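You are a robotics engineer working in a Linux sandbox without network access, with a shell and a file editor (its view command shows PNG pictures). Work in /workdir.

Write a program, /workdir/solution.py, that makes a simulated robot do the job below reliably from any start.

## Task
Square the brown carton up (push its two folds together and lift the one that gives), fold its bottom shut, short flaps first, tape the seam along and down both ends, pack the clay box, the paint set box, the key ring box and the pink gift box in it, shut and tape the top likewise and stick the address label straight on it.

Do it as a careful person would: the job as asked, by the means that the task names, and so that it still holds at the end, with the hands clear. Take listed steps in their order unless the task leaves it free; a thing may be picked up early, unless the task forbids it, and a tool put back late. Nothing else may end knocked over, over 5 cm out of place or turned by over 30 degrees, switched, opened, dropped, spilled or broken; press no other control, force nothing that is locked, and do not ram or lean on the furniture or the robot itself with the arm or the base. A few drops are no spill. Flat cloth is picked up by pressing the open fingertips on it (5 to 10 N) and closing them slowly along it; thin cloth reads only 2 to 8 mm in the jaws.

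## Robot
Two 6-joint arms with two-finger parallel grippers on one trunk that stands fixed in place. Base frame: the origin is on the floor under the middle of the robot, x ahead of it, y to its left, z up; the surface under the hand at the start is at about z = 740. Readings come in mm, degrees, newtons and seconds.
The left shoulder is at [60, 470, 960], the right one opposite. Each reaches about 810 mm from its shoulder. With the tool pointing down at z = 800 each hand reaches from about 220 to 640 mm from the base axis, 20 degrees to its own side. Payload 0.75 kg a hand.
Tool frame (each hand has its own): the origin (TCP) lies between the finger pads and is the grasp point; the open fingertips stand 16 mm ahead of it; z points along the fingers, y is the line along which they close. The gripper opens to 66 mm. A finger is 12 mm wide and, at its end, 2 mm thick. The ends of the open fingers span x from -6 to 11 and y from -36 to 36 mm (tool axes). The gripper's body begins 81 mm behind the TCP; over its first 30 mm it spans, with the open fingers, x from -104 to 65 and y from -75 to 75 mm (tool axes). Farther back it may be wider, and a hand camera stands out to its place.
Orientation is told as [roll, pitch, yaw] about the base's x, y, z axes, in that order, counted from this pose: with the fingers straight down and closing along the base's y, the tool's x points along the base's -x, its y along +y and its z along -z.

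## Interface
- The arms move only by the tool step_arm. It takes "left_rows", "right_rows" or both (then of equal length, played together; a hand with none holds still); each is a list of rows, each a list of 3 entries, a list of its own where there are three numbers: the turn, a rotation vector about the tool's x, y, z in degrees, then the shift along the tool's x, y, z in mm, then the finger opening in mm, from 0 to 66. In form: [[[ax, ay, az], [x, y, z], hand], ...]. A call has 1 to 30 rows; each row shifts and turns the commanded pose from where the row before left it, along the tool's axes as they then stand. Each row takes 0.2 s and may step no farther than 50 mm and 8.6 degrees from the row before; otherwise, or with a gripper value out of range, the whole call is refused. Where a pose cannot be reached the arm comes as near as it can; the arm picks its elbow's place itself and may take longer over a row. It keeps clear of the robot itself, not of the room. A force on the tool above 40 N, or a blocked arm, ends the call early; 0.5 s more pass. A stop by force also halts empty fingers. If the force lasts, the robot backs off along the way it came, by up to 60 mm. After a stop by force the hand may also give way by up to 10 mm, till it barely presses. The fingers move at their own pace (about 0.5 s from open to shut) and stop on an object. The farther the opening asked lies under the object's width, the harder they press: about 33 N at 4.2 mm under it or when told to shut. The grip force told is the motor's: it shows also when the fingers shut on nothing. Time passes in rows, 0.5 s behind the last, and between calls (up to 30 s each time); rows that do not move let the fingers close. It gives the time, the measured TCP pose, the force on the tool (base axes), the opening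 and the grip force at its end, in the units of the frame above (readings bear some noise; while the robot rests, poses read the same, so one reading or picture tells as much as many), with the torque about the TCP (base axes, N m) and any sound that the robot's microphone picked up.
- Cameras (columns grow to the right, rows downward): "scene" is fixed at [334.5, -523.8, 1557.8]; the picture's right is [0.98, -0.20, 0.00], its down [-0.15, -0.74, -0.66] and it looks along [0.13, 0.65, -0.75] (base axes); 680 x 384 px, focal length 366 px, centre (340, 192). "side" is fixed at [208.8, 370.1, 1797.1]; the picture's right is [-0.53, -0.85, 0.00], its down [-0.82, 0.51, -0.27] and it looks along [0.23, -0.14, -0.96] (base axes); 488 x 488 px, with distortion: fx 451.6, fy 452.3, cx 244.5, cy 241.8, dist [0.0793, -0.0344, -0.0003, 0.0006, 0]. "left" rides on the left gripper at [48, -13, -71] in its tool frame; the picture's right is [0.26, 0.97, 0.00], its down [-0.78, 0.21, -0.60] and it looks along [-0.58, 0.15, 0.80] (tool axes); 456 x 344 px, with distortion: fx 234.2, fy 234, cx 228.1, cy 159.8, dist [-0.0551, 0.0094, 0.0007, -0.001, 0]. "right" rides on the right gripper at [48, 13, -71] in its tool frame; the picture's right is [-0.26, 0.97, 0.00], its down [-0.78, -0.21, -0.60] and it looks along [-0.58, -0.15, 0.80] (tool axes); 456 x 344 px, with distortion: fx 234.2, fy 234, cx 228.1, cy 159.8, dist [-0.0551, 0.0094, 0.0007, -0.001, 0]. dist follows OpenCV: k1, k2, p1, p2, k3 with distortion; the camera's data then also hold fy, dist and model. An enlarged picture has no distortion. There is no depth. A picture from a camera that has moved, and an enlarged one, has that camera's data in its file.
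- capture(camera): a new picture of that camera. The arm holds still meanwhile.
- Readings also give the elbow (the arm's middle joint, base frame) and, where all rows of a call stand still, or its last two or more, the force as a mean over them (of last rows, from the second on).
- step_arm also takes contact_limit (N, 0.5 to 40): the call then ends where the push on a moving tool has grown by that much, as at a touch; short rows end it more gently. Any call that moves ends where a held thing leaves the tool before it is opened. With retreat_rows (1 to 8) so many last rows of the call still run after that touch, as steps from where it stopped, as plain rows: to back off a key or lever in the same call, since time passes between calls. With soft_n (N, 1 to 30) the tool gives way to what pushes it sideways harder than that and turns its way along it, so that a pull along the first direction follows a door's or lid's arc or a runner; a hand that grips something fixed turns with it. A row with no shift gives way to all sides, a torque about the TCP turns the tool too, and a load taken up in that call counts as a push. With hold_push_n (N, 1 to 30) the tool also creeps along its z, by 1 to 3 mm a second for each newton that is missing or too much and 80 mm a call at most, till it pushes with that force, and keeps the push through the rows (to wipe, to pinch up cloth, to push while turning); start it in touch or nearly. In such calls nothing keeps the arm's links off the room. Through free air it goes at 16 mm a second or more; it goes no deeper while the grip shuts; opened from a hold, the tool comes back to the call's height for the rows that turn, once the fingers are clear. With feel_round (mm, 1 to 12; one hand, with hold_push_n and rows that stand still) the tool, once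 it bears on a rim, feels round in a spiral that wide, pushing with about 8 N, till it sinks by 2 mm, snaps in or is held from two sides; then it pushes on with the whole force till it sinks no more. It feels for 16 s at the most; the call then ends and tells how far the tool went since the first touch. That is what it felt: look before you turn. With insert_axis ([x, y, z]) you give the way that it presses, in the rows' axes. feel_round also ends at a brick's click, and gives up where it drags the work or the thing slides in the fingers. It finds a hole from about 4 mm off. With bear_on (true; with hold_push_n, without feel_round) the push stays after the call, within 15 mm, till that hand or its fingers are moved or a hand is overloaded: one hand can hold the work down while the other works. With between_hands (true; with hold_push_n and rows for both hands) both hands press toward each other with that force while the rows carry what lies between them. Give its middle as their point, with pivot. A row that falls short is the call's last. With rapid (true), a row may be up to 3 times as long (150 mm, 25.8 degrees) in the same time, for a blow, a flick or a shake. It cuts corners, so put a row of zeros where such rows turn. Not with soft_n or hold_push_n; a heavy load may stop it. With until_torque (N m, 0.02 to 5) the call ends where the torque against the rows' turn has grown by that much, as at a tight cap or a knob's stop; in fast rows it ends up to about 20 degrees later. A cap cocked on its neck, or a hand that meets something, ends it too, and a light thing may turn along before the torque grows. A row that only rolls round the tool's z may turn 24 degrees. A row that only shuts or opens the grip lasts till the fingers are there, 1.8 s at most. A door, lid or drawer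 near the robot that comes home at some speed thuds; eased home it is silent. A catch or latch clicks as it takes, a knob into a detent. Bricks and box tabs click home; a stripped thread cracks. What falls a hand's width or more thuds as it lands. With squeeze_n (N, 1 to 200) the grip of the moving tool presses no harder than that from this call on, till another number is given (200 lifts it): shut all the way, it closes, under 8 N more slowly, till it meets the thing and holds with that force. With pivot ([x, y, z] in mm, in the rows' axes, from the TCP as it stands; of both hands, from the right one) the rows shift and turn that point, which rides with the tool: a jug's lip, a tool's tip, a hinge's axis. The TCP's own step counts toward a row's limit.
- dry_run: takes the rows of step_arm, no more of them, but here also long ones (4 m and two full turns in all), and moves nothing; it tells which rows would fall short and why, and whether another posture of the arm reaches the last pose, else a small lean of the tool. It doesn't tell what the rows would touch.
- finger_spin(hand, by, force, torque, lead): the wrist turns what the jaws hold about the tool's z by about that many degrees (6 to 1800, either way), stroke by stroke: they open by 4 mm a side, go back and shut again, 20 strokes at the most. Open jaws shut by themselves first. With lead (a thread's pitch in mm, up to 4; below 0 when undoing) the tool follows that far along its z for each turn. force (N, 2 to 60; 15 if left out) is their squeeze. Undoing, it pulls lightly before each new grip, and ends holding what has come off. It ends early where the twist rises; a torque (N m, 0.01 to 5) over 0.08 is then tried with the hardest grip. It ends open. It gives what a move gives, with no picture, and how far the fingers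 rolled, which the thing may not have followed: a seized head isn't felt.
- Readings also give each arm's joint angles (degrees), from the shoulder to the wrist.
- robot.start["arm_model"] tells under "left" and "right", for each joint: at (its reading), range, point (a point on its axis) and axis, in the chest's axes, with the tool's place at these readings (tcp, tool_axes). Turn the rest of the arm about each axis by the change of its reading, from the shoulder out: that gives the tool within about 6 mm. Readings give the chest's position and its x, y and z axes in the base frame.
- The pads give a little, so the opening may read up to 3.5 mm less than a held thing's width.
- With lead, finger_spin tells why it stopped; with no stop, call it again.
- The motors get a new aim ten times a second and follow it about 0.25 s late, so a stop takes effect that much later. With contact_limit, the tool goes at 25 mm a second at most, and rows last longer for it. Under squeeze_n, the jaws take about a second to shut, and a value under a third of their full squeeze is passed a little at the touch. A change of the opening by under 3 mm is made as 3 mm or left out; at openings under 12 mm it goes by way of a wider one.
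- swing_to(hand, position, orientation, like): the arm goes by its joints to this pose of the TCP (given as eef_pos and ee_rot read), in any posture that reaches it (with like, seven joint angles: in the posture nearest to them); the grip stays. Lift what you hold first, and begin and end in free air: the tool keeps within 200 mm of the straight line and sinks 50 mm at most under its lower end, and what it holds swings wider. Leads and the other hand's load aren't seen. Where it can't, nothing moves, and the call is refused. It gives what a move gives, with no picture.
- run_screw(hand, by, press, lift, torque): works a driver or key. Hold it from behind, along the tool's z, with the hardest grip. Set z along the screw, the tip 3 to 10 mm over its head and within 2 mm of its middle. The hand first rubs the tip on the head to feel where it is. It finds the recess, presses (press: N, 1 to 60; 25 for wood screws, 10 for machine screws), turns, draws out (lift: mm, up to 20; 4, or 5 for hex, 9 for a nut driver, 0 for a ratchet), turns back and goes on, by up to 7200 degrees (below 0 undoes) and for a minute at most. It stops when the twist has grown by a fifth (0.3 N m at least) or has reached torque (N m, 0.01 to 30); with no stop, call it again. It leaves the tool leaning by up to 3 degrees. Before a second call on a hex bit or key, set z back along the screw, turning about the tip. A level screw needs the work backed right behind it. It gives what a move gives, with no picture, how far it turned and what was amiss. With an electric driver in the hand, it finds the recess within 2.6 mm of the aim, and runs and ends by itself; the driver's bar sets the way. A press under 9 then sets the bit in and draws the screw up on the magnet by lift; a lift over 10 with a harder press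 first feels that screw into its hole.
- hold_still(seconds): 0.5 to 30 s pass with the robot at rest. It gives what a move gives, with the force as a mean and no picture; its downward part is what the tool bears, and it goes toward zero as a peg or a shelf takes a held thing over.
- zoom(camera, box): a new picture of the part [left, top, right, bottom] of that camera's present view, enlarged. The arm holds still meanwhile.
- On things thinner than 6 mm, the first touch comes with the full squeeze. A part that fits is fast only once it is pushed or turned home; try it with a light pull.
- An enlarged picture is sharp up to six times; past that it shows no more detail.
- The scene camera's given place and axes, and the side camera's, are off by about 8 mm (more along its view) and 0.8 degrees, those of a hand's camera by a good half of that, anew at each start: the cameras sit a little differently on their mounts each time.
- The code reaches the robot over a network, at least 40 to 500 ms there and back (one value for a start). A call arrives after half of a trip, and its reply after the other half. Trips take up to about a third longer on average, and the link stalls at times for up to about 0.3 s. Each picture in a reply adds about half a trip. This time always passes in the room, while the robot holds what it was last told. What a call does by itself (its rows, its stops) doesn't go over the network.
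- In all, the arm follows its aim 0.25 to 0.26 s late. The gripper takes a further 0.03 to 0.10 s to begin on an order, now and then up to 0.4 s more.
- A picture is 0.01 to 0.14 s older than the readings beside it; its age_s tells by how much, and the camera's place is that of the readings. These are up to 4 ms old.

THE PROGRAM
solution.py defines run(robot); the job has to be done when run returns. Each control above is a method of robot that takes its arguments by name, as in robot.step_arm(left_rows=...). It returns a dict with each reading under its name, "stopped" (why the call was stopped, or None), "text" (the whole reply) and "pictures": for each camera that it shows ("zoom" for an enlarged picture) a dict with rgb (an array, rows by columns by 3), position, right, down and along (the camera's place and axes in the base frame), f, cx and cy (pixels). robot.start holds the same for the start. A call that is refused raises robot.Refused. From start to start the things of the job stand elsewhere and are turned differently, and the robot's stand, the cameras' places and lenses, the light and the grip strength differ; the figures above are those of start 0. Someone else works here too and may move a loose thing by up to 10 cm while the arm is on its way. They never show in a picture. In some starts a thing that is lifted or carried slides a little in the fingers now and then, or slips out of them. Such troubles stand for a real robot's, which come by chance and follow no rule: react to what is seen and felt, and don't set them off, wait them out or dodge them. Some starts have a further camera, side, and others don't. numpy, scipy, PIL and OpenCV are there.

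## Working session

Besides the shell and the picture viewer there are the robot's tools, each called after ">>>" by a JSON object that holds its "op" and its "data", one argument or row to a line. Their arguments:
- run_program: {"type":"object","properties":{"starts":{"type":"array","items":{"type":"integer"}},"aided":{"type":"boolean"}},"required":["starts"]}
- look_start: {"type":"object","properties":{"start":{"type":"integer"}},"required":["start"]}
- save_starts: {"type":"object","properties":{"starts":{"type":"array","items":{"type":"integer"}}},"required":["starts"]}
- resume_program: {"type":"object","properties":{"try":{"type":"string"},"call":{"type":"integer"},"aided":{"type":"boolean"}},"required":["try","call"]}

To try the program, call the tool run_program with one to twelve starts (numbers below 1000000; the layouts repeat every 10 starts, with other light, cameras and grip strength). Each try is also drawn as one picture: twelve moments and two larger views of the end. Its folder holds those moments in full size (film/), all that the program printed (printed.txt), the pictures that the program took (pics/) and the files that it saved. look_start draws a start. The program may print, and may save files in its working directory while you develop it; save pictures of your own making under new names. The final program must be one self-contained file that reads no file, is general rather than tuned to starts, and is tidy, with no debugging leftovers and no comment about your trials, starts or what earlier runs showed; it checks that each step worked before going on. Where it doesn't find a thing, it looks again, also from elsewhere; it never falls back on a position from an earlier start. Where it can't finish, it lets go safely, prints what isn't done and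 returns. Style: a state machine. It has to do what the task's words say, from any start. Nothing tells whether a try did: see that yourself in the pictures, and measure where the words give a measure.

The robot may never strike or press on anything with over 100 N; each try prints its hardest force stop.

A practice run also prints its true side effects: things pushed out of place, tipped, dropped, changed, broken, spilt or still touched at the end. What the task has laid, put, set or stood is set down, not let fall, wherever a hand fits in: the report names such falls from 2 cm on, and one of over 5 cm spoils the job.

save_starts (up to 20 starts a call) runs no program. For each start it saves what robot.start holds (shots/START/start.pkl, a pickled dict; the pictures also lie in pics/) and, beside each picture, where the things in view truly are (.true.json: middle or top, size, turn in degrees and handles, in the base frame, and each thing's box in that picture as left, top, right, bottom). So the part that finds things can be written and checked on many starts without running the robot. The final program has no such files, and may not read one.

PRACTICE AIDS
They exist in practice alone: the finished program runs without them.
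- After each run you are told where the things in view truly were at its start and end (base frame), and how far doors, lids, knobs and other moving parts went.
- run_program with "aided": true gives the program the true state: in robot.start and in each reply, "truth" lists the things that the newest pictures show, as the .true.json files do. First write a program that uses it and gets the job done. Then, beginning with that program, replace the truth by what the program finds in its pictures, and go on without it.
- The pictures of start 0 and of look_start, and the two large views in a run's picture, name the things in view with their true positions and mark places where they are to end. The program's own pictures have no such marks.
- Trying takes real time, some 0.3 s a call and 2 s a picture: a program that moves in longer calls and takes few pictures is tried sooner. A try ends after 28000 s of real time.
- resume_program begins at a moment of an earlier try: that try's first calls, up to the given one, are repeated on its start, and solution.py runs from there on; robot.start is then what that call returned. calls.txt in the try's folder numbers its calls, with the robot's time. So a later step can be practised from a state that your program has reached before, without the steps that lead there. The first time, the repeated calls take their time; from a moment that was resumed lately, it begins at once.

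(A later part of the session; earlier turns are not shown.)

```bash
cd /workdir; ls runs/109_start44; cat runs/109_start44/log.txt | cut -c1-260 | head -220
```

```text
calls.txt
ck_152_fetch_gun_299.8.pkl
ck_161_recover_322.1.pkl
ck_167_shut_336.2.pkl
ck_187_fetch_gun_370.4.pkl
ck_199_tape_first_end_401.6.pkl
ck_231_tape_seam_444.6.pkl
ck_250_tape_last_end_482.9.pkl
ck_252_recover_485.7.pkl
ck_253_recover_485.7.pkl
film
film.png
log.txt
pics
printed.txt
solution.py
views.pkl
152 resumed /workdir/runs/107_start44/ck_152_fetch_gun_299.8.pkl
152 STATE fetch_gun t 299.8 tries 0
154    fit 1 [ 406.3 -424.3   -0.   768.1] doubt [0.6 0.2 0.2 1.6] share 0.98 116
154    note tape gun [ 406.3 -424.3   -0.   768.1] [454.0, -405.0, 769.0] 0.0
156   L1603 r e[0.6 0.5 1.1] o43.9 F[2 0 3] q[124  29]
157   L1604 r e[ 0.3  0.5 -0.1] o43.9 F[0 1 3] q[124  29]
158   L1605 r e[ 0.3  0.5 -0.1] o21.7 F[0 1 4] q[124  29]
159   L1609 r e[-0.7 -0.4 -1.7] o21.7 F[ 1 -1  0] q[90 94]
160   L1610 r e[-0.1  1.   0.5] o26.7 F[-2  2  1] q[90 94]
161   L1610 r e[0.  0.9 1. ] o0.0 F[-6  3  1] q[90 94]
161 FAILED fetch_gun Trouble('dev drop') 
161 STATE recover t 322.1 tries 0
162   L1912 r e[-0.3  1.   1.2] o20.0 F[-5  2  2] q[90 94]
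163   L1912 l e[4.7 4.  0.8] o66.0 F[-4  6 23] q[85 37]
164   L1912 l e[4.3 2.9 2.7] o66.0 F[ 0  2 -2] q[85 38]
165   L1912 l e[ 0.5 -0.6 -3.4] o66.0 F[  7 -12  -2] q[86 42]
167 STATE shut t 336.2 tries 0
173    fit 4 [407.9 -21.2 133.3  87.8 100.   54.1 100.   55.1] doubt [0.2 0.2 0.1 0.2] share 0.65 471
173    truth C[349.0, -71.0, 866.0] y-47.0 t90 fbf=53 Bbf=53 lbf=101 rbf=101 lw=87 Bw=92 rw=87 ftf=1
176   L1518 l e[ 0.1  1.3 -0.4] o0.0 F[-15  11  -3] q[48 76] r e[0.9 1.7 2. ] o0.0 F[-8 -6 -2] q[101  34]
177   L1519 l e[-0.3  0.7  0.7] o0.0 F[ 4 -3  4] q[52 72] r e[-0.1  3.8  3.8] o0.0 F[0 0 4] q[101  32]
178   L1523 l e[-7.6 -6.   1. ] o0.0 F[-7  4 11] q[55 71] r e[1.7 2.  0.4] o0.0 F[2 1 9] q[107  21]
179   L1535 l e[-1.5  0.4 -4.8] o0.0 F[ 1 -2 -6] q[51 73]
180   L1536 l e[-0.8 -0.7 -0.7] o0.0 F[-18  11  -5] q[40 81]
184    fit 3 [407.1 -21.9 131.8  88.7 100.   57.4 100.   90. ] doubt [0.2 0.3 0.2 0.3] share 0.66 252
184    truth C[347.0, -72.0, 866.0] y-46.0 t90 fbf=90 rbf=101 Bbf=53 lbf=101 rw=87 Bw=92 lw=87 ftf=1
186   L1542 l e[7.1 7.2 0.1] o66.0 F[-6 10 27] q[92 33]
187   L1544 r e[1.2 3.3 3.6] o0.0 F[ 6  7 -2] q[118  22]
187 STATE fetch_gun t 370.4 tries 1
189    fit 1 [ 400.4 -391.4  -54.7  766.3] doubt [0.4 0.4 0.2 1.6] share 0.96 119
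189    note tape gun [ 400.4 -391.4  -54.7  766.3] [441.0, -419.0, 769.0] -55.0
191   L1603 r e[0.9 1.4 2.4] o43.9 F[1 0 4] q[122  33]
192   L1604 r e[-1.  1. -0.] o43.9 F[2 1 4] q[122  33]
193   L1604 r e[-0.7 -0.3 -0.4] o43.9 F[2 1 2] q[122  33]
194   L1605 r e[-1.6 -1.2 -0.7] o21.8 F[-1  0  5] q[122  33]
196   L1609 r e[-1.1 -1.7 -2.3] o21.7 F[-7  4  0] q[86 98]
197   L1611 r e[ 0.6 -2.8 -3.6] o21.7 F[  2  -1 -11] q[ 84 101]
198   L1612 r e[ 5.1  0.3 -2.8] o21.7 F[13  6  1] q[83 15]
199 STATE tape_first_end t 401.6 tries 0
200   L1647 r e[-1.6 -1.4  0.3] o21.7 F[-11  -2  -5] q[ 99 -28]
201    fit 1 [ 83.9  -6.6 -14.    0. ] doubt [0.4 0.5 1.2 0.1] share 0.69 136
202    grasp [ 83.9  -6.6 -14.    0. ] true [ 84.2  -0.6 -13.7   0.2   2.6] o 21.7 grip 32.1
203   L1631 r e[-1.8  1.1  1.8] o21.7 F[-9 -1  0] q[100 -52]
203       roller s -141 w -2 z -46 aim [-143.  -47.  -54.] push 0.0 F 0.0 give 0.0 dq [ 0.  -0.2 -0. ] o 21.7  
204   NOTE heard: rip
204   L1633 r e[-0.4  0.7 -2.9] o21.7 F[ 14   0 -12] q[101 -51]
204       roller s -124 w 4 z -49 aim [-125.  -47.  -54.] push 2.0 F 1.9 give 0.0 dq [0.1 0.3 0.3] o 21.7  RIP
205   L1636 r e[-0.1  0.8 -1.4] o21.7 F[ 12  -1 -12] q[101 -51]
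206       roller s -123 w 5 z -47 aim [-124.   -46.1  -54. ] push 5.6 F 5.5 give 0.0 dq [0.  0.2 0.3] o 21.7 TRUE s -126 w 5 z -43 sl 84.3 give 0.3 slid -2 seam -1,-2 ds 0 
207   L1641 r e[-1.6  1.   2.1] o21.7 F[-10   0  -1] q[100 -51]
208   NOTE heard: rip
208   L1633 r e[-0.8  2.5 -2. ] o21.7 F[ 14   0 -13] q[103 -52]
208       roller s -122 w -5 z -40 aim [-124.8  -39.3  -55.6] push 2.0 F 1.5 give 0.0 dq [0.2 0.3 0.4] o 21.7  RIP
209   L1636 r e[-0.6  1.  -1.2] o21.7 F[ 12  -2 -12] q[103 -52]
210       roller s -122 w -5 z -40 aim [-123.8  -39.4  -55.6] push 5.6 F 5.4 give 0.0 dq [0.1 0.2 0.1] o 21.7 TRUE s -125 w -5 z -36 sl 84.1 give 0.1 slid -2 seam -1,-2 ds 0 
211   L1641 r e[-0.2  0.4  1.5] o21.7 F[-11  -2   0] q[102 -53]
212   L1633 r e[-1.   0.3 -1. ] o21.7 F[ 13   0 -10] q[101 -51]
212       roller s -123 w 5 z -32 aim [-124.6  -32.6  -57.2] push 2.0 F 1.7 give 0.0 dq [ 0.1 -0.1  0.1] o 21.7  
213   L1636 r e[-0.3  0.3  0.7] o21.7 F[11 -4 -6] q[101 -51]
214       roller s -123 w 6 z -32 aim [-123.6  -33.5  -57.2] push 5.6 F 5.3 give 0.0 dq [ 0.1 -0.1 -0. ] o 21.7 TRUE s -126 w 8 z -28 sl 83.7 give 0.4 slid -2 seam -1,-2 ds 0 
215   L1641 r e[-1.7  4.3  2.7] o21.7 F[-10  -1  -1] q[100 -51]
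216   L1633 r e[ 0.2  1.3 -2.4] o21.7 F[ 13  -1 -13] q[102 -53]
216       roller s -123 w -4 z -28 aim [-124.2  -26.7  -58.8] push 2.0 F 1.8 give 0.0 dq [0.1 0.5 0.3] o 21.7  
217   L1636 r e[-0.2  0.9 -1.2] o21.7 F[ 15  -1 -13] q[102 -53]
218       roller s -122 w -5 z -26 aim [-123.2  -26.1  -58.8] push 5.6 F 5.4 give 0.0 dq [0.1 0.2 0.2] o 21.7 TRUE s -126 w -5 z -25 sl 84.2 give 1.0 slid -2 seam -1,-2 ds 0 
219   L1641 r e[-1.2  0.9  2.2] o21.7 F[-10  -1   0] q[102 -53]
220   NOTE heard: rip
220   L1633 r e[-0.2  1.2 -0.1] o21.7 F[ 14   1 -11] q[100 -51]
220       roller s -122 w 6 z -18 aim [-123.9  -19.3  -60.4] push 2.0 F 1.6 give 0.0 dq [ 0.2 -0.   0.4] o 21.7  RIP
221   L1636 r e[0.4 0.6 2.6] o21.7 F[ 9 -3 -5] q[100 -52]
222       roller s -123 w 6 z -18 aim [-122.9  -20.5  -60.4] push 5.6 F 5.4 give 0.0 dq [ 0.1 -0.1  0.1] o 21.7 TRUE s -127 w 8 z -14 sl 83.8 give 0.4 slid -2 seam -1,-2 ds 0 
223   L1641 r e[-2.1  0.5  1.9] o21.7 F[-9 -2  0] q[ 99 -52]
224   L1633 r e[ 0.   1.8 -1.9] o21.7 F[ 15   0 -12] q[101 -53]
224       roller s -122 w -5 z -15 aim [-123.7  -13.7  -62. ] push 2.0 F 1.7 give 0.0 dq [0.1 0.3 0.5] o 21.7  
225   L1636 r e[ 0.5  0.5 -2.3] o21.7 F[ 13  -3 -10] q[102 -53]
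226       roller s -122 w -5 z -14 aim [-122.7  -12.7  -62. ] push 5.6 F 5.6 give 0.0 dq [0.  0.4 0.2] o 21.7 TRUE s -125 w -3 z -12 sl 84.3 give 0.7 slid -3 seam -2,-2 ds -0 
227   L1641 r e[-1.2  1.1  1.1] o21.7 F[-10  -1  -1] q[101 -53]
228   L1642 r e[-0.7 -0.2  1.3] o21.7 F[-11  -1   0] q[100 -53]
230   L1651 r e[ 1.  -0.1 -0. ] o21.7 F[11  6 -8] q[114 -30]
231       roller s -111 w -0 z 34 aim [-110.   34.    0.] push 0.0 F 0.5 give 0.0 dq [-0.2  0.1  0.9] o 21.7 TRUE s -112 w -0 z 39 sl 84.3 give 1.1 slid -1 seam -2,-3 ds -0 
231 STATE tape_seam t 444.6 tries 0
232    fit 1 [ 84.3  -6.6 -14.    0. ] doubt [0.1 0.1 0.1 0.1] share 0.48 95
233    grasp [ 84.3  -6.6 -14.    0. ] true [ 83.9   0.6 -14.2   0.7   1.7] o 21.7 grip 32.8
234   NOTE heard: rip
234   L1657 r e[ 1.8  1.1 -3.7] o21.7 F[-3 -1  2] q[106 -17]
235       roller s -99 w 0 z 5 aim [-97.   9.   0.] push 8.0 F 0.4 give 0.0 dq [-0.2  0.5  1.3] o 21.7 TRUE s -100 w 3 z 11 sl 83.9 give 0.9 slid -0 seam -2,-3 ds -0 RIP
236   NOTE heard: rip, rip
236   L1659 r e[ 5.5 -3.2 -0.3] o21.7 F[-4 -6  4] q[107 -17]
237       roller s -25 w 2 z 4 aim [-14.    5.2   0. ] push 12.0 F 1.8 give 0.0 dq [-0.7  0.3 -0.6] o 21.7 TRUE s -22 w 4 z 11 sl 84.4 give -0.2 slid 0 seam -2,-3 ds -0 RIP
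238   L1660 l e[-0.5 -0.5 -1.4] o66.0 F[ 6 -9  0] q[110  31]
239    fit 1 [ 84.1  -6.6 -14.    0. ] doubt [0.1 0.1 0.1 0.1] share 0.60 165
240    grasp [ 84.1  -6.6 -14.    0. ] true [ 84.4  -0.6 -13.4   0.1   1.3] o 21.7 grip 32.3
241   L1663 l e[-3.1  0.9 -4.9] o66.0 F[-9  6 -3] q[86 42]
242   NOTE heard: rip, rip, rip, rip, rip
243   NOTE heard: rip, rip
243   L1664 r e[ 2.6 -0.4 -0.6] o21.7 F[ 0 -9  3] q[ 86 -40]
244       roller s 105 w 1 z 5 aim [110.    5.2  27. ] push 12.0 F 0.5 give 0.0 dq [-0.2  0.2 -0.8] o 21.7 TRUE s 107 w -1 z 11 sl 84.7 give 0.6 slid -1 seam 1,1 ds -0 RIP
245   L1665 r e[ 0.7 -1.1  0.7] o21.7 F[ -1 -12  -2] q[ 80 -45]
246       roller s 104 w -0 z 6 aim [105.    5.2  38.8] push 4.6 F 0.2 give 0.0 dq [-0.1 -0.2  0.2] o 21.7 TRUE s 107 w -3 z 12 sl 85.1 give 1.0 slid 0 seam 1,1 ds -0 
248   L1667 l e[-0.6 -1.3 -4.7] o0.0 F[ 16 -13  -1] q[55 71]
249   L1668 l e[-0.3 -1.8  0.5] o0.0 F[ 4 -1 25] q[55 71]
250   L1669 r e[ 1.4 -2.2  2.8] o21.7 F[  0 -16  -4] q[ 57 -54]
250       roller s 138 w -1 z 33 aim [140.  30.  60.] push 0.0 F 0.2 give 0.0 dq [-0.1 -0.5  0.1] o 21.7  
250 STATE tape_last_end t 482.9 tries 0
251   L1631 r e[ 1.2 -1.8  2.3] o21.7 F[  0 -18  -2] q[ 52 -57]
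251       roller s 142 w -1 z -12 aim [143. -13.  72.] push 0.0 F 0.1 give 0.0 dq [-0.  -0.4  0.3] o 21.7  
252 !! step_arm Stopped stopped in row 7 (right hand): the force on the tool passed its limit at 40 N (the readings are from after the stop); the commanded pose is now the measured one [('l', array([422.1, -10.1, 933.8])), ('r', array([213.6, 205.4, 973. ]))]
252   L1633 r e[0. 0. 0.] o21.7 F[ 0 -3 -2] q[ 57 -56]
252 FAILED tape_last_end Stopped('stopped in row 7 (right hand): the force on the tool passed its limit at 40 N (the readings are from after the stop); the commanded pose is now the measured one') 
252 STATE recover t 485.7 tries 0
253 !! step_arm Stopped stopped in row 6 (right hand): the force on the tool passed its limit at 40 N (the readings are from after the stop); the commanded pose is now the measured one [('l', array([421.9,  -9.9, 933.2])), ('r', array([201.6, 219.9, 990. ]))]
253   L1907 r e[0. 0. 0.] o21.7 F[ 0  3 -1] q[ 47 -55]
253 FAILED recover Stopped('stopped in row 6 (right hand): the force on the tool passed its limit at 40 N (the readings are from after the stop); the commanded pose is now the measured one') 
253 STATE recover t 485.7 tries 1
254 END C[347.0, -75.0, 866.0] y-46.0 t90 clay box[341.0, 411.0, 765.0] y111.0 t0 paint set[417.0, 436.0, 763.0] y104.0 t0 key ring [493.0, 461.0, 761.0] y114.0 t0 pink gift[568.0, 487.0, 767.0] y101.0 t0 address l[469.0, -250.0, 815.0] y-90.0 t0 Bbf=90 fbf=90
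255 END C[347.0, -75.0, 866.0] y-46.0 t90 clay box[341.0, 411.0, 765.0] y111.0 t0 paint set[417.0, 436.0, 763.0] y104.0 t0 key ring [493.0, 461.0, 761.0] y114.0 t0 pink gift[568.0, 487.0, 767.0] y101.0 t0 address l[469.0, -250.0, 815.0] y-90.0 t0 Bbf=90 fbf=90
```

```bash
cd /workdir; cat dev/src/g_job.py
```

```text
# ----------------------------------------------------------------------------------------------------- the job

GOALS = SQUARED, BOTTOM, PACKED, TOP, LABELLED = ('square the carton up', 'shut and tape its bottom', 'pack the boxes',
                                                  'shut and tape its top', 'stick the label on')
CARTON = 'carton'
BOXES = (CLAY, PAINT, KEYS, GIFT)
SLOTS = {CLAY: (34, 7, 8), PAINT: (-33, 7, -8), GIFT: (34, 43, 0), KEYS: (-33, 39, 0)}  # aside, floor, the hand's tilt
WALL_PUSH = 5.6  # with which the tape is pressed on to the end walls
GIVING = (0, .5, 2, 4.5, 7.5), (0, 2.7, 8.7, 16.3, 23.5)  # how far the gun prises the jaws open, and turns in them
LABEL_ASIDE = -18  # from the seam
SIGHTS = ((120, 40, 90), (180, 40, 120), (200, 40, -120), (60, 55, 30), (100, 40, -90), (140, 40, -60),
          (140, 40, -30), (80, 40, 90), (80, 40, 120))  # bearing, slope and spin of the left camera in calibrating


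def check(condition, complaint):
    if not condition:
        raise Trouble(complaint)


class Job(Rig):
    """Each state does one step, checks it and returns the next state."""

    def __init__(self, robot):
        super().__init__(robot)
        self.carton = None
        self.or_else = ()  # how the carton lies if it has not been stood up
        self.place = {}  # of the things: x, y, heading, height
        self.tries = 0  # how often the present step has failed
        self.aside = 0  # how far from the middle of the folds the hands take the flat carton
        self.table_error = np.zeros(2)  # how much too high each hand takes the table to be
        self.front = None  # the table reaches at least this near to the robot
        self.home = None  # where the tape gun belongs
        self.grasp = None  # of the tape gun, while it is held
        self.snug = None  # the jaws' opening while the gun hangs straight
        self.taped = set()  # the carton's stances in which the gun has been over it
        self.label_error = None  # how far the label in the hand is shifted and turned
        self.resumption = None  # the state to go on with after a mishap
        self.unpacked = list(BOXES)
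        self.done = set()
        self.state = self.calibrate

    # ---- knowing where things are

    def expect(self, carton, *or_else):
        self.carton, self.or_else = carton, or_else
        self.obstacles[CARTON] = carton.block

    def note(self, name, x):
        self.place[name] = x
        self.obstacles[name] = room_taken(name, x)

    def find(self, name, side, near, reach, views=(), distance=330):
        """Find a thing in the views given; look again from other sides until it is plain to see."""
        views = list(views)
        for bearing, slope in ((180, 85), (200, 55), (140, 60), (250, 65), (100, 70), (None, None)):
            if views:
                result = locate(views, name, near, reach)
                if result.share > .6 and result.count > 45 and result.doubt[:2].max() < 2:
                    return self.note(name, result.x)
                if result.share > .4:
                    near = result.x
            if slope:
                views += self.look(side, vec(*near[:2], KINDS[name].height), bearing * -MIRROR[side], slope, distance)
        raise Trouble(f'the {name} is not to be seen')

    def see_carton(self, *others, sides=SIDES):
        """Measure the carton, which is as expected or like one of the others, though perhaps shifted."""
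        guesses, views = (self.carton, *others, *self.or_else), []
        middle = self.carton.block.centre + Z * self.carton.block.half[2] / 2
        for bearing, slope, enough in ((125, 62, .53), (170, 50, .47), (85, 50, .42)):
            for side in sides:
                views += self.look(side, middle, bearing * -MIRROR[side], slope, 390)
            views += self.close_ups(middle, 520)
            results = {stance: locate_carton(views, [guess for guess in guesses if guess.stance == stance])
                       for stance in {guess.stance for guess in guesses}}
            stance, result = max(results.items(), key=lambda item: item[1].share + .05 * (item[0] == self.carton.stance))
            if result.share > enough and result.doubt[:2].max() < 2:
                self.expect(Carton(stance, *result.x))
                return self.carton
        raise Trouble('the carton is not to be seen')

    # ---- getting ready

    def calibrate(self):
        self.obstacles = {'things': Block((500, 0, TABLE + 40), (500, 1300, 90))}
        self.park(*SIDES)
        views = [self.picture(name) for name in self.fixed]
        ahead = (SHOULDER[LEFT] + SHOULDER[RIGHT]) / 2 + vec(370, 100, 0)
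        x = search(views, lying_carton, [vec(*ahead[:2], a, 2) for a in range(60, 121, 6)], kraft, 160, 13)
        x = fit(views, lying_carton, x, (30, 30, 8, .01), kraft, (20, 12, 8, 6)).x
        middle = Carton(LYING, *x).block.centre
        views = self.close_ups(middle, 520)
        for side in SIDES:
            m = -MIRROR[side]
            for bearing, slope, spin in SIGHTS:
                try:
                    self.go(side, self.viewpoint(side, middle + Y * 15 * m, bearing * m, slope, spin * m, 400))
                except Unreachable:
                    continue
                views.append(self.picture(side))
            self.park(side)
        result = self.fit_errors(views, x)
        check(result.share > .75, 'the pictures of the flat carton do not agree')
        self.expect(Carton(LYING, *result.x[:3], 2))
        return self.survey

    def survey(self):
        for side, names, y in ((LEFT, BOXES + (BOARD,), 420), (RIGHT, (LABEL, GUN), -340)):
            middle = vec(self.carton.centre[0] + 20, y, TABLE + 30)
            views = []
            for along, bearing in ((-70, 180), (70, 180), (0, 230)):
                views += self.look(side, middle + Y * along, bearing * -MIRROR[side], 85 - abs(bearing - 180) / 2, 370)
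            for name in names:
                self.find(name, side, middle - X * 60 * (name == GUN), 190, views)
            self.park(side)
        del self.obstacles['things']
        self.front = max(self.place[GUN][0] - 101, self.carton.centre[0] - 130)
        self.home = self.place[GUN]
        return self.slide

    # ---- squaring up

    def elbow_room(self, pairs):
        blocks = [block for name, block in self.obstacles.items() if name not in (CARTON, GUN)]
        return min(clearance(pose, blocks) for pair in pairs for pose in pair)

    def opened_place(self, aside):
        """Where the carton is to lie once it is open."""
        places = [Carton(LYING, max(395, self.front + 90), self.place[LABEL][1] + dy, 90, 2) for dy in range(270, 229, -8)]
        return max(places, key=lambda place: min(14, self.elbow_room(chisels(place, a, aside) for a in (60, 100))))

    def room_to_open(self, flat, goal, aside):
        """How far the card and both hands stay from all else if the carton is squared up from this place."""
        rim = flat.block.centre + lattice(-flat.block.half, flat.block.half, 25) @ flat.block.R.T
        return min([self.elbow_room(opening_path(flat, goal, aside, (2, 20, 35)) + [chisels(flat, 2, aside, 7)])]
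                   + [block.distance(rim).min() + 4 for block in self.blocks(but=(CARTON, GUN))[1:]])

    def slide(self):
        """Drag the flat carton to where both hands have room at its folds."""
        flat = self.see_carton(*[self.carton.folded(skew=skew) for skew in (2, 25, 50, 75)])
        if flat.skew > 65:
            return self.stand_up
        opened = {aside: self.opened_place(aside) for aside in (0, -15, -30)}

        def room(place, aside):
            return self.room_to_open(place, opened[aside], aside)

        self.aside = max(opened, key=lambda aside: min(room(flat, aside), 10) + aside / 30)
        if room(flat, self.aside) > 5 or flat.skew > 18:
            return self.square
        places = [(Carton(LYING, x, flat.centre[1] + dy, turn, 2), aside) for aside in (0, -30) for turn in (82, 90, 98)
                  for x in np.arange(max(345, self.front + 30), flat.centre[0] + 15, 12) for dy in range(-36, 37, 9)]
        goal, aside = max(places, key=lambda place: min(room(*place), 16)
                          - norm((place[0].numbers - flat.numbers)[:3] * (1, 1, 2)) / 60)
        if room(goal, aside) < room(flat, self.aside) + 3:
            return self.square
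        for side, pose in zip(SIDES, pressers(flat, 0, 60)):
            self.go(side, pose)
        self.move_both(pressers(flat, 0, 8), pressers(flat, 10), step=8)
        self.move_both(pressers(flat.toward(goal, .1), 10, 0, flat), pressers(goal, 10, 0, flat), step=5, turn=1)
        self.move_both(pressers(goal, 0, 3), pressers(goal, 0, 60), step=12)
        self.expect(goal)
        return self.slide

    def chisel_edges(self):
        return np.array([self.arm[side].point(edge) for side, edge in zip(SIDES, CHISEL_EDGES)])

    def part_walls(self):
        """Start the flat carton opening. Its walls part only if the fingertips bear at the height of the hinges."""
        flat, aside = self.carton, self.aside

        def span():
            return norm(np.subtract(*self.chisel_edges()))

        def let_go(complaint):
            self.move_both(chisels(flat, 2, aside, 2, lifts, 0), chisels(flat, 2, aside, 7, lifts + 60, 0), step=8)
            raise Trouble(complaint)

        self.move_both(chisels(flat, 2, aside, 7, (8, 2), 0), step=12)
        self.move_both(chisels(flat, 2, aside, 7, (-4, -12), 0), step=2.5)
        self.table_error = self.chisel_edges()[:, 2] - TABLE - (1.9, .5)
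        lifts = self.table_error + (0, (-.4, -1.6, .8)[self.tries % 3])
        self.move_both(chisels(flat, 2, aside, 7, lifts + (2, 3), 0), chisels(flat, 2, aside, 6, lifts, 0), step=3)
        self.settle(*SIDES, within=1)
        self.move_both(chisels(flat, 2, aside, -2.5, lifts, 0), chisels(flat, 2, aside, -2.5, lifts, .3), step=2)
        if span() < LENGTH + WIDTH - 7:
            let_go('a fingertip has missed its fold')
        effort = min(1.4, 1.2 + self.tries / 10)
        self.move_both(chisels(flat, 2, aside, 0, lifts, effort))
        closed = span()
        self.move_both(*[chisels(flat, angle, aside, 0, lifts, np.interp(angle, (10, 21), (effort, 1)))
                         for angle in (2.5, 3, 3.5, *range(4, 22))])
        if closed < LENGTH + WIDTH - 12 or not 3 < closed - span() < 16:
            self.move_both(*[chisels(flat, angle, aside, 0, lifts, .3 + angle / 60) for angle in range(20, 1, -2)])
            let_go('the walls did not part')

    def square(self):
        """Push the folds together, lift the one that gives, and bend the walls past square so that they stay open."""
        flat, goal, aside = self.carton, self.opened_place(self.aside), self.aside
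        first = flat.skew if flat.skew > 7 else 2
        for side, pose in zip(SIDES, chisels(flat, first, aside, 7, (60, 60), 0)):
            self.go(side, pose)
        if first == 2:
            self.part_walls()
        else:
            self.move_both(chisels(flat, first, aside, 7, self.table_error, 0), step=8)
            self.settle(*SIDES)
            self.move_both(chisels(flat, first, aside, -2, self.table_error, .3), step=2)
        self.move_both(*opening_path(flat, goal, aside, np.arange(max(first, 20) + 2, 102, 2.5), self.table_error))
        self.shift(LEFT, goal.t * 12 + Z * 12, goal.t * 30 + Z * 60, goal.t * 70 + Z * 70, step=12)
        self.move(RIGHT, *[chisels(goal, angle, aside)[1] for angle in (*range(104, 133, 4), *range(128, 99, -4))])
        self.move(RIGHT, *[chisels(goal, angle, aside, 2, (0, -3), 0)[1] for angle in range(96, 71, -3)], step=4)
        self.shift(RIGHT, Z * 50 - goal.t * 40)
        self.expect(goal.folded(skew=74))
        return self.slide

    def stand_up(self):
        """Pinch the top wall by its bottom flap and tip the tube on end, bottom up."""
        lying = self.carton
        goal = Carton(UPTURNED, max(385, self.front + 60), 32, 108, 74)
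        start = lying.point(70 - WIDTH * cos(lying.skew), -47, TABLE + CARD + WIDTH * sin(lying.skew) + CARD / 2)
        end = goal.point(70 - WIDTH / 2 * cos(goal.skew), WIDTH / 2 * sin(goal.skew) + CARD / 2, goal.short_hinge - 1)

        def hand(point, pitch, jaw, carton=lying):
            return placed(point, axes_zx(carton.w * cos(pitch) - Z * sin(pitch), carton.t), jaw)

        self.park(RIGHT)
        self.go(LEFT, hand(start - lying.w * 110 + Z * 60, 18, 44))
        self.move(LEFT, *[hand(start - lying.w * back, pitch, 44) for back, pitch in ((95, 18), (22, 15), (0, 7))], step=12)
        self.grip(LEFT, 0)
        check(1 < self.left.opening < 8, 'the wall is not between the fingers')
        self.expect(goal, lying, lying.folded(skew=35))
        path = []
        for share in np.linspace(0, 1, 18):
            pitch = 7 + 83 * share
            point = (start + (end - start) * share) * (1, 1, 0) + Z * (TABLE + 14 + 172 * sin(pitch) + 150 * cos(pitch))
            path.append(hand(point, pitch, 0, lying.toward(goal, share)))
        self.move(LEFT, *path, step=12, turn=4)
        self.move(LEFT, hand(end, 90, 0, goal), step=4)
        self.grip(LEFT, 24)
        self.move(LEFT, hand(end + Z * 40, 90, 24, goal),
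                  placed(end + Z * 100 + goal.t * 20, axes_zx(leaning(goal.t, 20), goal.t)), step=10)
        return self.true_up

    def true_up(self):
        """Twist the skewed tube past square, so that it springs back to nearly square."""
        carton = self.see_carton(self.carton.folded(skew=84))
        if carton.stance == LYING:
            return self.slide
        if carton.skew > 81:
            self.done.add(SQUARED)
            return self.crease
        for side, pose in zip(SIDES, end_holders(carton, carton.skew, 36)):
            self.go(side, raised(side, pose, 105))
        self.move_both([pose.shifted(Z * 60) for pose in end_holders(carton, carton.skew, 36)],
                       end_holders(carton, carton.skew, 36), *[end_holders(carton, carton.skew, 0)] * 3, step=12)
        check(all(1 < arm.opening < 8 for arm in self.arm.values()), 'an end wall is not between the fingers')
        self.move_both(end_holders(carton, 120 if carton.skew < 77 else 128, 0), end_holders(carton, 90, 0), turn=3)
        out = [pose.shifted(Z * 60) for pose in end_holders(carton, 90, 36)]
        self.move_both(*[end_holders(carton, 90, 36)] * 3, out, [raised(*hand, 45) for hand in zip(SIDES, out)], step=12)
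        self.expect(carton.folded(skew=84))
        return self.true_up

    # ---- folding an end shut

    def taping_place(self):
        """Within reach of both arms, and so far from the label feeder that the gun's roll passes it."""
        for shift in range(0, 40, 3):
            place = Carton(self.carton.stance, max(420, self.front + 68), self.place[LABEL][1] + 218 + shift,
                           141 + shift / 16, *self.carton.numbers[3:])
            if self.obstacles[LABEL].distance(place.point(np.arange(-260, -110, 5)[:, None], 0, place.top - 60)).min() > 36:
< truncated lines 272-447 >
...     self.see_grasp([self.see_seam(-12)], (5, .1, .1, .1))
        carton = self.carton
        self.shift(LEFT, Z * 30 + carton.w * 170 - carton.t * 85)
        self.roll((0, height, 0, -Z * 12), (110, height, 27, -Z * 12), step=5)
        self.roll(*[(105, height, 48 - 2 * push, -Z * push) for push in np.arange(9.5, 4, -.7)])
        self.go(LEFT, top_holder(carton, 35).shifted(carton.w * 40))
        self.move(LEFT, top_holder(carton, 8))
        self.move(LEFT, top_holder(carton, 2, 24), step=5)
        self.roll((104, 30, 45), (140, 30, 60))
        return self.tape_last_end

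    def tape_last_end(self):
        self.press_wall(1, (-13, 72), (-47, 62))
        self.roll((144, 0, 54), (190, 45, 42, ZERO, -5), step=8)
        self.shift(LEFT, ZERO, Z * 50)
        self.park(LEFT)
        self.roll((150, 50, 10, ZERO, -8), step=20, turn=4)
        self.taped.add(self.carton.stance)
        return self.return_gun

    def return_gun(self):
        arm, home = self.right, self.home
        self.hold_gun(self.grasp._replace(give=0))
        path = self.gun_path(home, self.grasp, 2)[::-1]
        self.play({RIGHT: joint_path(arm, [arm.posture, GATES[-1]], 0, 30, 5)})
        self.swing(RIGHT, GATES[1])
        above = arm.solve(path[0].shifted(Z * 60), GUN_UP)
        self.play({RIGHT: joint_path(arm, [arm.posture, GUN_UP, above], 0, 30, 5)})
        self.move(RIGHT, path[0], step=10)
        arm.load, arm.held, arm.spot = (.4, NIP), EMPTY, TIP
        self.move(RIGHT, *path[1:], step=12)
        arm.load, self.grasp = NO_LOAD, None
        self.note(GUN, home)
        self.grip(RIGHT, 50)
        self.shift(RIGHT, Z * 80)
        return self.inspect_tape

    def tape_gaps(self):
        """The number of spots along the seam and down the ends that are no warmer in colour than the card beside them."""
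        carton = self.see_carton(self.carton.folded(100, 45, 100, 45))
        views = self.close_ups(carton.point(0, 0, carton.top), 400)
        for side, end in zip(SIDES, (1, -1)):
            views += self.look(side, carton.point(85 * end, 0, carton.top - 10), heading(carton.t * end - carton.w * .6), 45, 270)
        spots = [(carton.point(s, 0, carton.top), Z) for s in np.linspace(-100, 100, 12)]
        spots += [(carton.point(113.5 * end, 0, carton.top - down), carton.t * end) for end in (1, -1) for down in (14, 31, 48)]
        gaps = 0
        for spot, out in spots:
            across = spot + np.outer((-12, -7, 7, 12, -48, -40, 40, 48), carton.w)
            warm = [view.sample(warmth, view.project(across)) for view in views if unit(view.pose.p - spot) @ out > .25]
            excess = [w[:4].mean() - np.median(w[4:]) for w in warm if np.isfinite(w).all()]
            gaps += bool(excess) and max(excess) < .05
        return gaps

    def inspect_tape(self):
        self.find(GUN, RIGHT, self.home, 130)
        check(not self.tape_gaps(), 'the tape has gaps')
        self.done.add(BOTTOM if self.carton.stance == UPTURNED else TOP)
        return self.flip if self.carton.stance == UPTURNED else self.fetch_label

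    # ---- packing

    def flip(self):
        """Turn the carton over between the hands, in the air."""
        carton = self.see_carton()
        place = Carton(UPTURNED, max(392, self.front + 55), 32, carton.heading)
        low = TABLE + 77

        def check_hold():
            left, right = (arm.pose.p - arm.aim.p for arm in (self.left, self.right))
            check((right - left) @ carton.w < 13, 'the carton is not between the hands')

        for side, pose, bent in zip(SIDES, flippers(carton, 870, 0, 25, 45, 0), (1, -1)):
            self.go(side, pose, bent)
        self.move_both(flippers(carton, 846, 0, 28, 25, 0), flippers(carton, 842, 0, 28, 3, 0), step=6)
        self.move_both(flippers(carton, 842, 0, 28, 0, 4), flippers(carton, 842, 0, 28), step=2)
        self.move_both(flippers(carton, 870, 0, 20), flippers(place, 938, 0, 0), step=10, turn=3)
        check_hold()
        self.expect(Carton(UPRIGHT, *place.numbers[:3]))
        self.move_both(*[flippers(place, 938, turn, 0) for turn in (45, 90, 135, 180)], turn=5)
        check_hold()
        self.move_both(flippers(place, 890, 180, 15), flippers(place, low + 13, 180, 27), step=10, turn=3)
        self.move_both(flippers(place, low, 180, 27), step=3)
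        self.move_both(flippers(place, low, 180, 27, 2, 0), flippers(place, low + 13, 180, 27, 30, 0), step=5)
        self.move_both(flippers(place, low + 80, 180, 20, 60, 0))
        return self.spread

    def spread(self):
        """Bend the long flaps outward, to make room for the hand."""
        if self.carton.stance == UPTURNED:
            return self.flip
        carton = self.see_carton(self.carton.folded(0, -55, 0, -55))
        if max(carton.flaps[1], carton.flaps[3]) < -40:
            return self.take_box
        for side, pose in zip(SIDES, spreaders(carton, 9, 105)):
            self.go(side, pose)
        self.move_both(spreaders(carton, 16, 60), step=12)
        self.move_both(*[spreaders(carton, angle, 52, np.clip(1 - angle / 4, 0, 7)) for angle in range(5, -121, -5)])
        self.move_both(*[spreaders(carton, angle) for angle in range(-110, -30, 10)])
        self.move_both([arm.aim.shifted(Z * 60) for arm in self.arm.values()])
        self.expect(carton.folded(0, -55, 0, -55))
        return self.spread

    def box_grip(self, name):
        """The pose from which to take a box across its width, with the most room for the fingers."""
        (x, y, yaw, _), (length, width, height) = self.place[name], SIZES[name]
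        on_board = self.obstacles[BOARD].distance(vec(x, y, TABLE + 4)) < 0
        top = vec(x, y, TABLE + 9 * on_board + height + 1)
        others = [self.obstacles[other] for other in self.obstacles if other not in (name, BOARD)]
        homeward = unit((SHOULDER[LEFT] + Y * 100 - top) * (1, 1, 0))
        ways = [rot(Z, yaw + turn) @ X for turn in range(0, 360, 90 if length == width else 180)]
        poses = [Pose(top, axes_zx(leaning(way, 12), way), min(66, width + 16)) for way in ways]
        poses = [pose for pose in poses if self.left.postures(pose.shifted(Z * 60), 1, 6)]
        check(poses, f'the {name} is out of reach')
        return max(poses, key=lambda pose: min(clearance(pose, others), 3) + pose.R[:, 0] @ homeward)

    def take_box(self):
        if not self.unpacked:
            self.done.add(PACKED)
            return self.true_up
        name = self.unpacked[0]
        self.park(RIGHT)
        self.find(name, LEFT, self.place[name], 130)
        pick = self.box_grip(name)
        self.go(LEFT, pick.shifted(Z * 70).having(jaw=66))
        self.move(LEFT, pick.shifted(Z * 34), step=10)
        kind, found = KINDS[name], self.place[name]
        now = fit([self.picture(LEFT)], kind.at, found, (4, 4, 2, 1), kind.colour, (9, 5, 3, 3), step=3)
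        if now.share < .4 or norm((now.x - found)[:2]) > 7:
            self.shift(LEFT, Z * 70)
            return self.take_box
        self.move(LEFT, pick.shifted((now.x - found)[:3] * (1, 1, 0)), step=6)
        self.settle(LEFT)
        self.grip(LEFT, 0)
        check(abs(self.left.opening - SIZES[name][1] + 1) < 5, f'the {name} is not between the fingers')
        self.left.held = np.array([(x, 0, 18, 34) for x in (-30, 0, 30)], float)
        del self.obstacles[name]
        self.shift(LEFT, Z * 60, step=10)
        return self.put_box

    def put_box(self):
        """The two long boxes go on the carton's floor, the two small ones on those; all keep clear of the short flaps."""
        name, carton = self.unpacked[0], self.carton
        (_, width, height), (aside, floor, tilt) = SIZES[name], SLOTS[name]
        put = Pose(carton.point(0, aside - .3 * tilt, TABLE + floor + height + 5 + .4 * abs(tilt)),
                   rot(carton.t, -tilt) @ axes_zx(leaning(carton.t, 12), carton.t), 0)
        self.go(LEFT, put.shifted(Z * (985 - put.p[2])))
        self.move(LEFT, put.shifted(Z * 32))
        try:
            self.move(LEFT, put, step=5)
        except Stopped:
            check(self.left.pose.p[2] < put.p[2] + 26, f'the {name} does not go down')
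        self.unpacked.pop(0)
        self.left.held = EMPTY
        self.grip(LEFT, width + 8)
        self.shift(LEFT, Z * 30 - carton.w * tilt / 2, Z * (930 - put.p[2]), step=12)
        self.see_carton(sides=(LEFT,))
        return self.take_box

    # ---- the label

    def fetch_label(self):
        carton = self.see_carton()
        self.find(LABEL, RIGHT, self.place[LABEL], 130)
        x, y, yaw, _ = self.place[LABEL]
        way = rot(Z, yaw) @ X
        pinch = label_holder(vec(x, y, KINDS[LABEL].height + 4) - way * 57, yaw, 30, 26)
        self.go(RIGHT, pinch.shifted(Z * 40 - way * 45), -1)
        self.move(RIGHT, pinch.shifted(Z * 10 - way * 30), step=10)
        self.settle(RIGHT)
        self.move(RIGHT, pinch, step=5)
        self.settle(RIGHT)
        self.grip(RIGHT, 0)
        self.shift(RIGHT, Z * 12 - way * 5, Z * 23 - way * 7, step=4)
        self.shift(RIGHT, Z * 25 - way * 18, Z * 50, step=6)
        return self.see_label

    def label_hand(self, s, height, jaw=0):
        """The right hand's pose with the label's held edge at this place over the carton."""
        carton, (shift, twist) = self.carton, self.label_error
        return label_holder(carton.point(s, LABEL_ASIDE, carton.top + height) - shift, carton.heading - 180 - twist, 24, jaw)

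    def see_label(self):
        """Measure how the label hangs from the fingers."""
        carton, self.label_error = self.carton, (ZERO, 0)
        self.move(RIGHT, self.label_hand(36, 110), self.label_hand(36, 95))
        self.settle(RIGHT)
        middle = carton.point(0, LABEL_ASIDE, carton.top + 60)
        views = self.look(LEFT, middle, 70, 60, 330) + self.close_ups(middle, 300)
        wanted = vec(*carton.point(36, LABEL_ASIDE, 0)[:2], carton.heading - 180, carton.top + 95, 15)
        starts = [wanted + np.eye(5)[2] * turn for turn in range(-24, 25, 8)]
        result = fit(views, hanging_label, search(views, hanging_label, starts, white, 24, 4), (8, 8, 8, 4, 6), white, step=5)
        check(result.share > .4, 'the label is not in the hand')
        self.label_error = (result.x - wanted)[[0, 1, 3]], (result.x - wanted)[2]
        self.move(RIGHT, self.label_hand(36, 72), step=6)
        self.settle(RIGHT)
        return self.lay_label

    def lay_label(self):
        """Set the label's free edge on the carton, and lay the rest down after it."""
        stops = (38, 58), (44, 42), (50, 28), (53, 14), *[(54, 14, 14)] * 3
        self.move(RIGHT, *[self.label_hand(*stop) for stop in stops], step=5)
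        out = -unit(self.right.aim.R[:, 2] * (1, 1, 0))
        self.shift(RIGHT, out * 22 + Z * 6, out * 10 + Z * 20, step=6)
        return self.press_label

    def press_label(self):
        """Dab the label down from end to end; a stroke would drag the carton along."""
        carton = self.carton
        R = axes_zy(leaning(rot(Z, 30) @ carton.t, 32), Z)

        def hand(s, height, push=0):
            return placed(carton.point(s, LABEL_ASIDE, carton.top + height), R, 0, -Z * push)

        dabs = [hand(s, *stop) for s in np.linspace(46, -52, 7) for stop in ((9,), (1, 5), (1, 5), (9,))]
        self.move(RIGHT, hand(55, 30), *dabs, hand(-30, 90), step=17, turn=7)
        views = [self.picture(LEFT)] + self.close_ups(carton.point(0, 0, carton.top), 300)
        wanted = vec(*carton.point(-3, LABEL_ASIDE, 0)[:2], carton.heading, carton.top)
        result = fit(views, KINDS[LABEL].at, wanted, (8, 8, 8, 2), white, step=5)
        if result.share > .5 and abs(result.x[2] - carton.heading) < 6:
            self.done.add(LABELLED)

    # ---- after a mishap

    def withdraw(self, side):
        """Open a hand that carries nothing, and draw it back until it has room."""
        arm = self.arm[side]
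        self.grip(side, min(66, arm.opening + 20))
        for way in [Z * 10] + [Z * 8 - arm.aim.R[:, 2] * 30] * 4 + [Z * 30] * 4:
            if self.space(side, arm.jaw).room(arm.posture) > 15:
                return
            if arm.postures(arm.aim.shifted(way), np.sign(arm.posture[4])):
                self.shift(side, way, step=8)

    def recover(self):
        """Get the hands clear, and go back to a state that begins with a look."""
        for side, name in ((RIGHT, GUN), (LEFT, self.unpacked and self.unpacked[0])):
            arm = self.arm[side]
            if arm.has_dropped:
                self.note(name, vec(*arm.pose.p[:2], *self.place[name][2:]))
                arm.load, arm.held, arm.spot, self.grasp = NO_LOAD, EMPTY, TIP, None
        if len(self.left.held):
            self.shift(LEFT, Z * max(0, 985 - self.left.aim.p[2]), step=10)
            return self.put_box
        if self.grasp:
            if self.right.posture[4] < 0:
                s = (self.right.point(self.right.spot) - self.carton.centre) @ self.carton.t
                self.shift(RIGHT, self.carton.t * np.sign(s) * 15 * (abs(s) > 110), Z * max(0, 45 - self.roller_height()))
            self.withdraw(LEFT)
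            self.park(LEFT)
            return self.return_gun
        for side in (RIGHT, LEFT):
            self.withdraw(side)
        self.park(*SIDES)
        return self.resumption

    def let_go(self):
        """Set down what is still held, and leave the hands clear."""
        for side, arm in self.arm.items():
            with suppress(Trouble):
                if len(arm.held):
                    self.shift(side, Z * (TABLE + 20 - arm.aim.p[2]), step=5, contact_limit=12)
            with suppress(Trouble):
                self.withdraw(side)

    def run(self):
        back_to = {self.square: self.slide, self.stand_up: self.true_up, self.crease: self.true_up, self.flip: self.spread,
                   self.put_box: self.take_box, self.see_label: self.fetch_label, self.lay_label: self.press_label}
        back_to.update(dict.fromkeys((self.fetch_gun, self.tape_first_end, self.tape_seam, self.tape_last_end,
                                      self.return_gun, self.inspect_tape), self.shut))
        visits, failures = Counter(), Counter()
        while self.state:
            state, step = self.state, (self.state, len(self.done), len(self.unpacked))
            visits[step] += 1
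            self.tries = failures[step]
            if self.tries > 4 or visits[step] > 14:
                self.let_go()
                break
            try:
                self.state = state()
            except Trouble as trouble:
                print(f'{state.__name__}: {trouble}')
                failures[step] += 1
                if state != self.recover:
                    self.resumption = back_to.get(state, state)
                self.state = self.recover
        undone = [goal for goal in GOALS if goal not in self.done]
        print('Not done: ' + '; '.join(undone) if undone else 'All done.')
```

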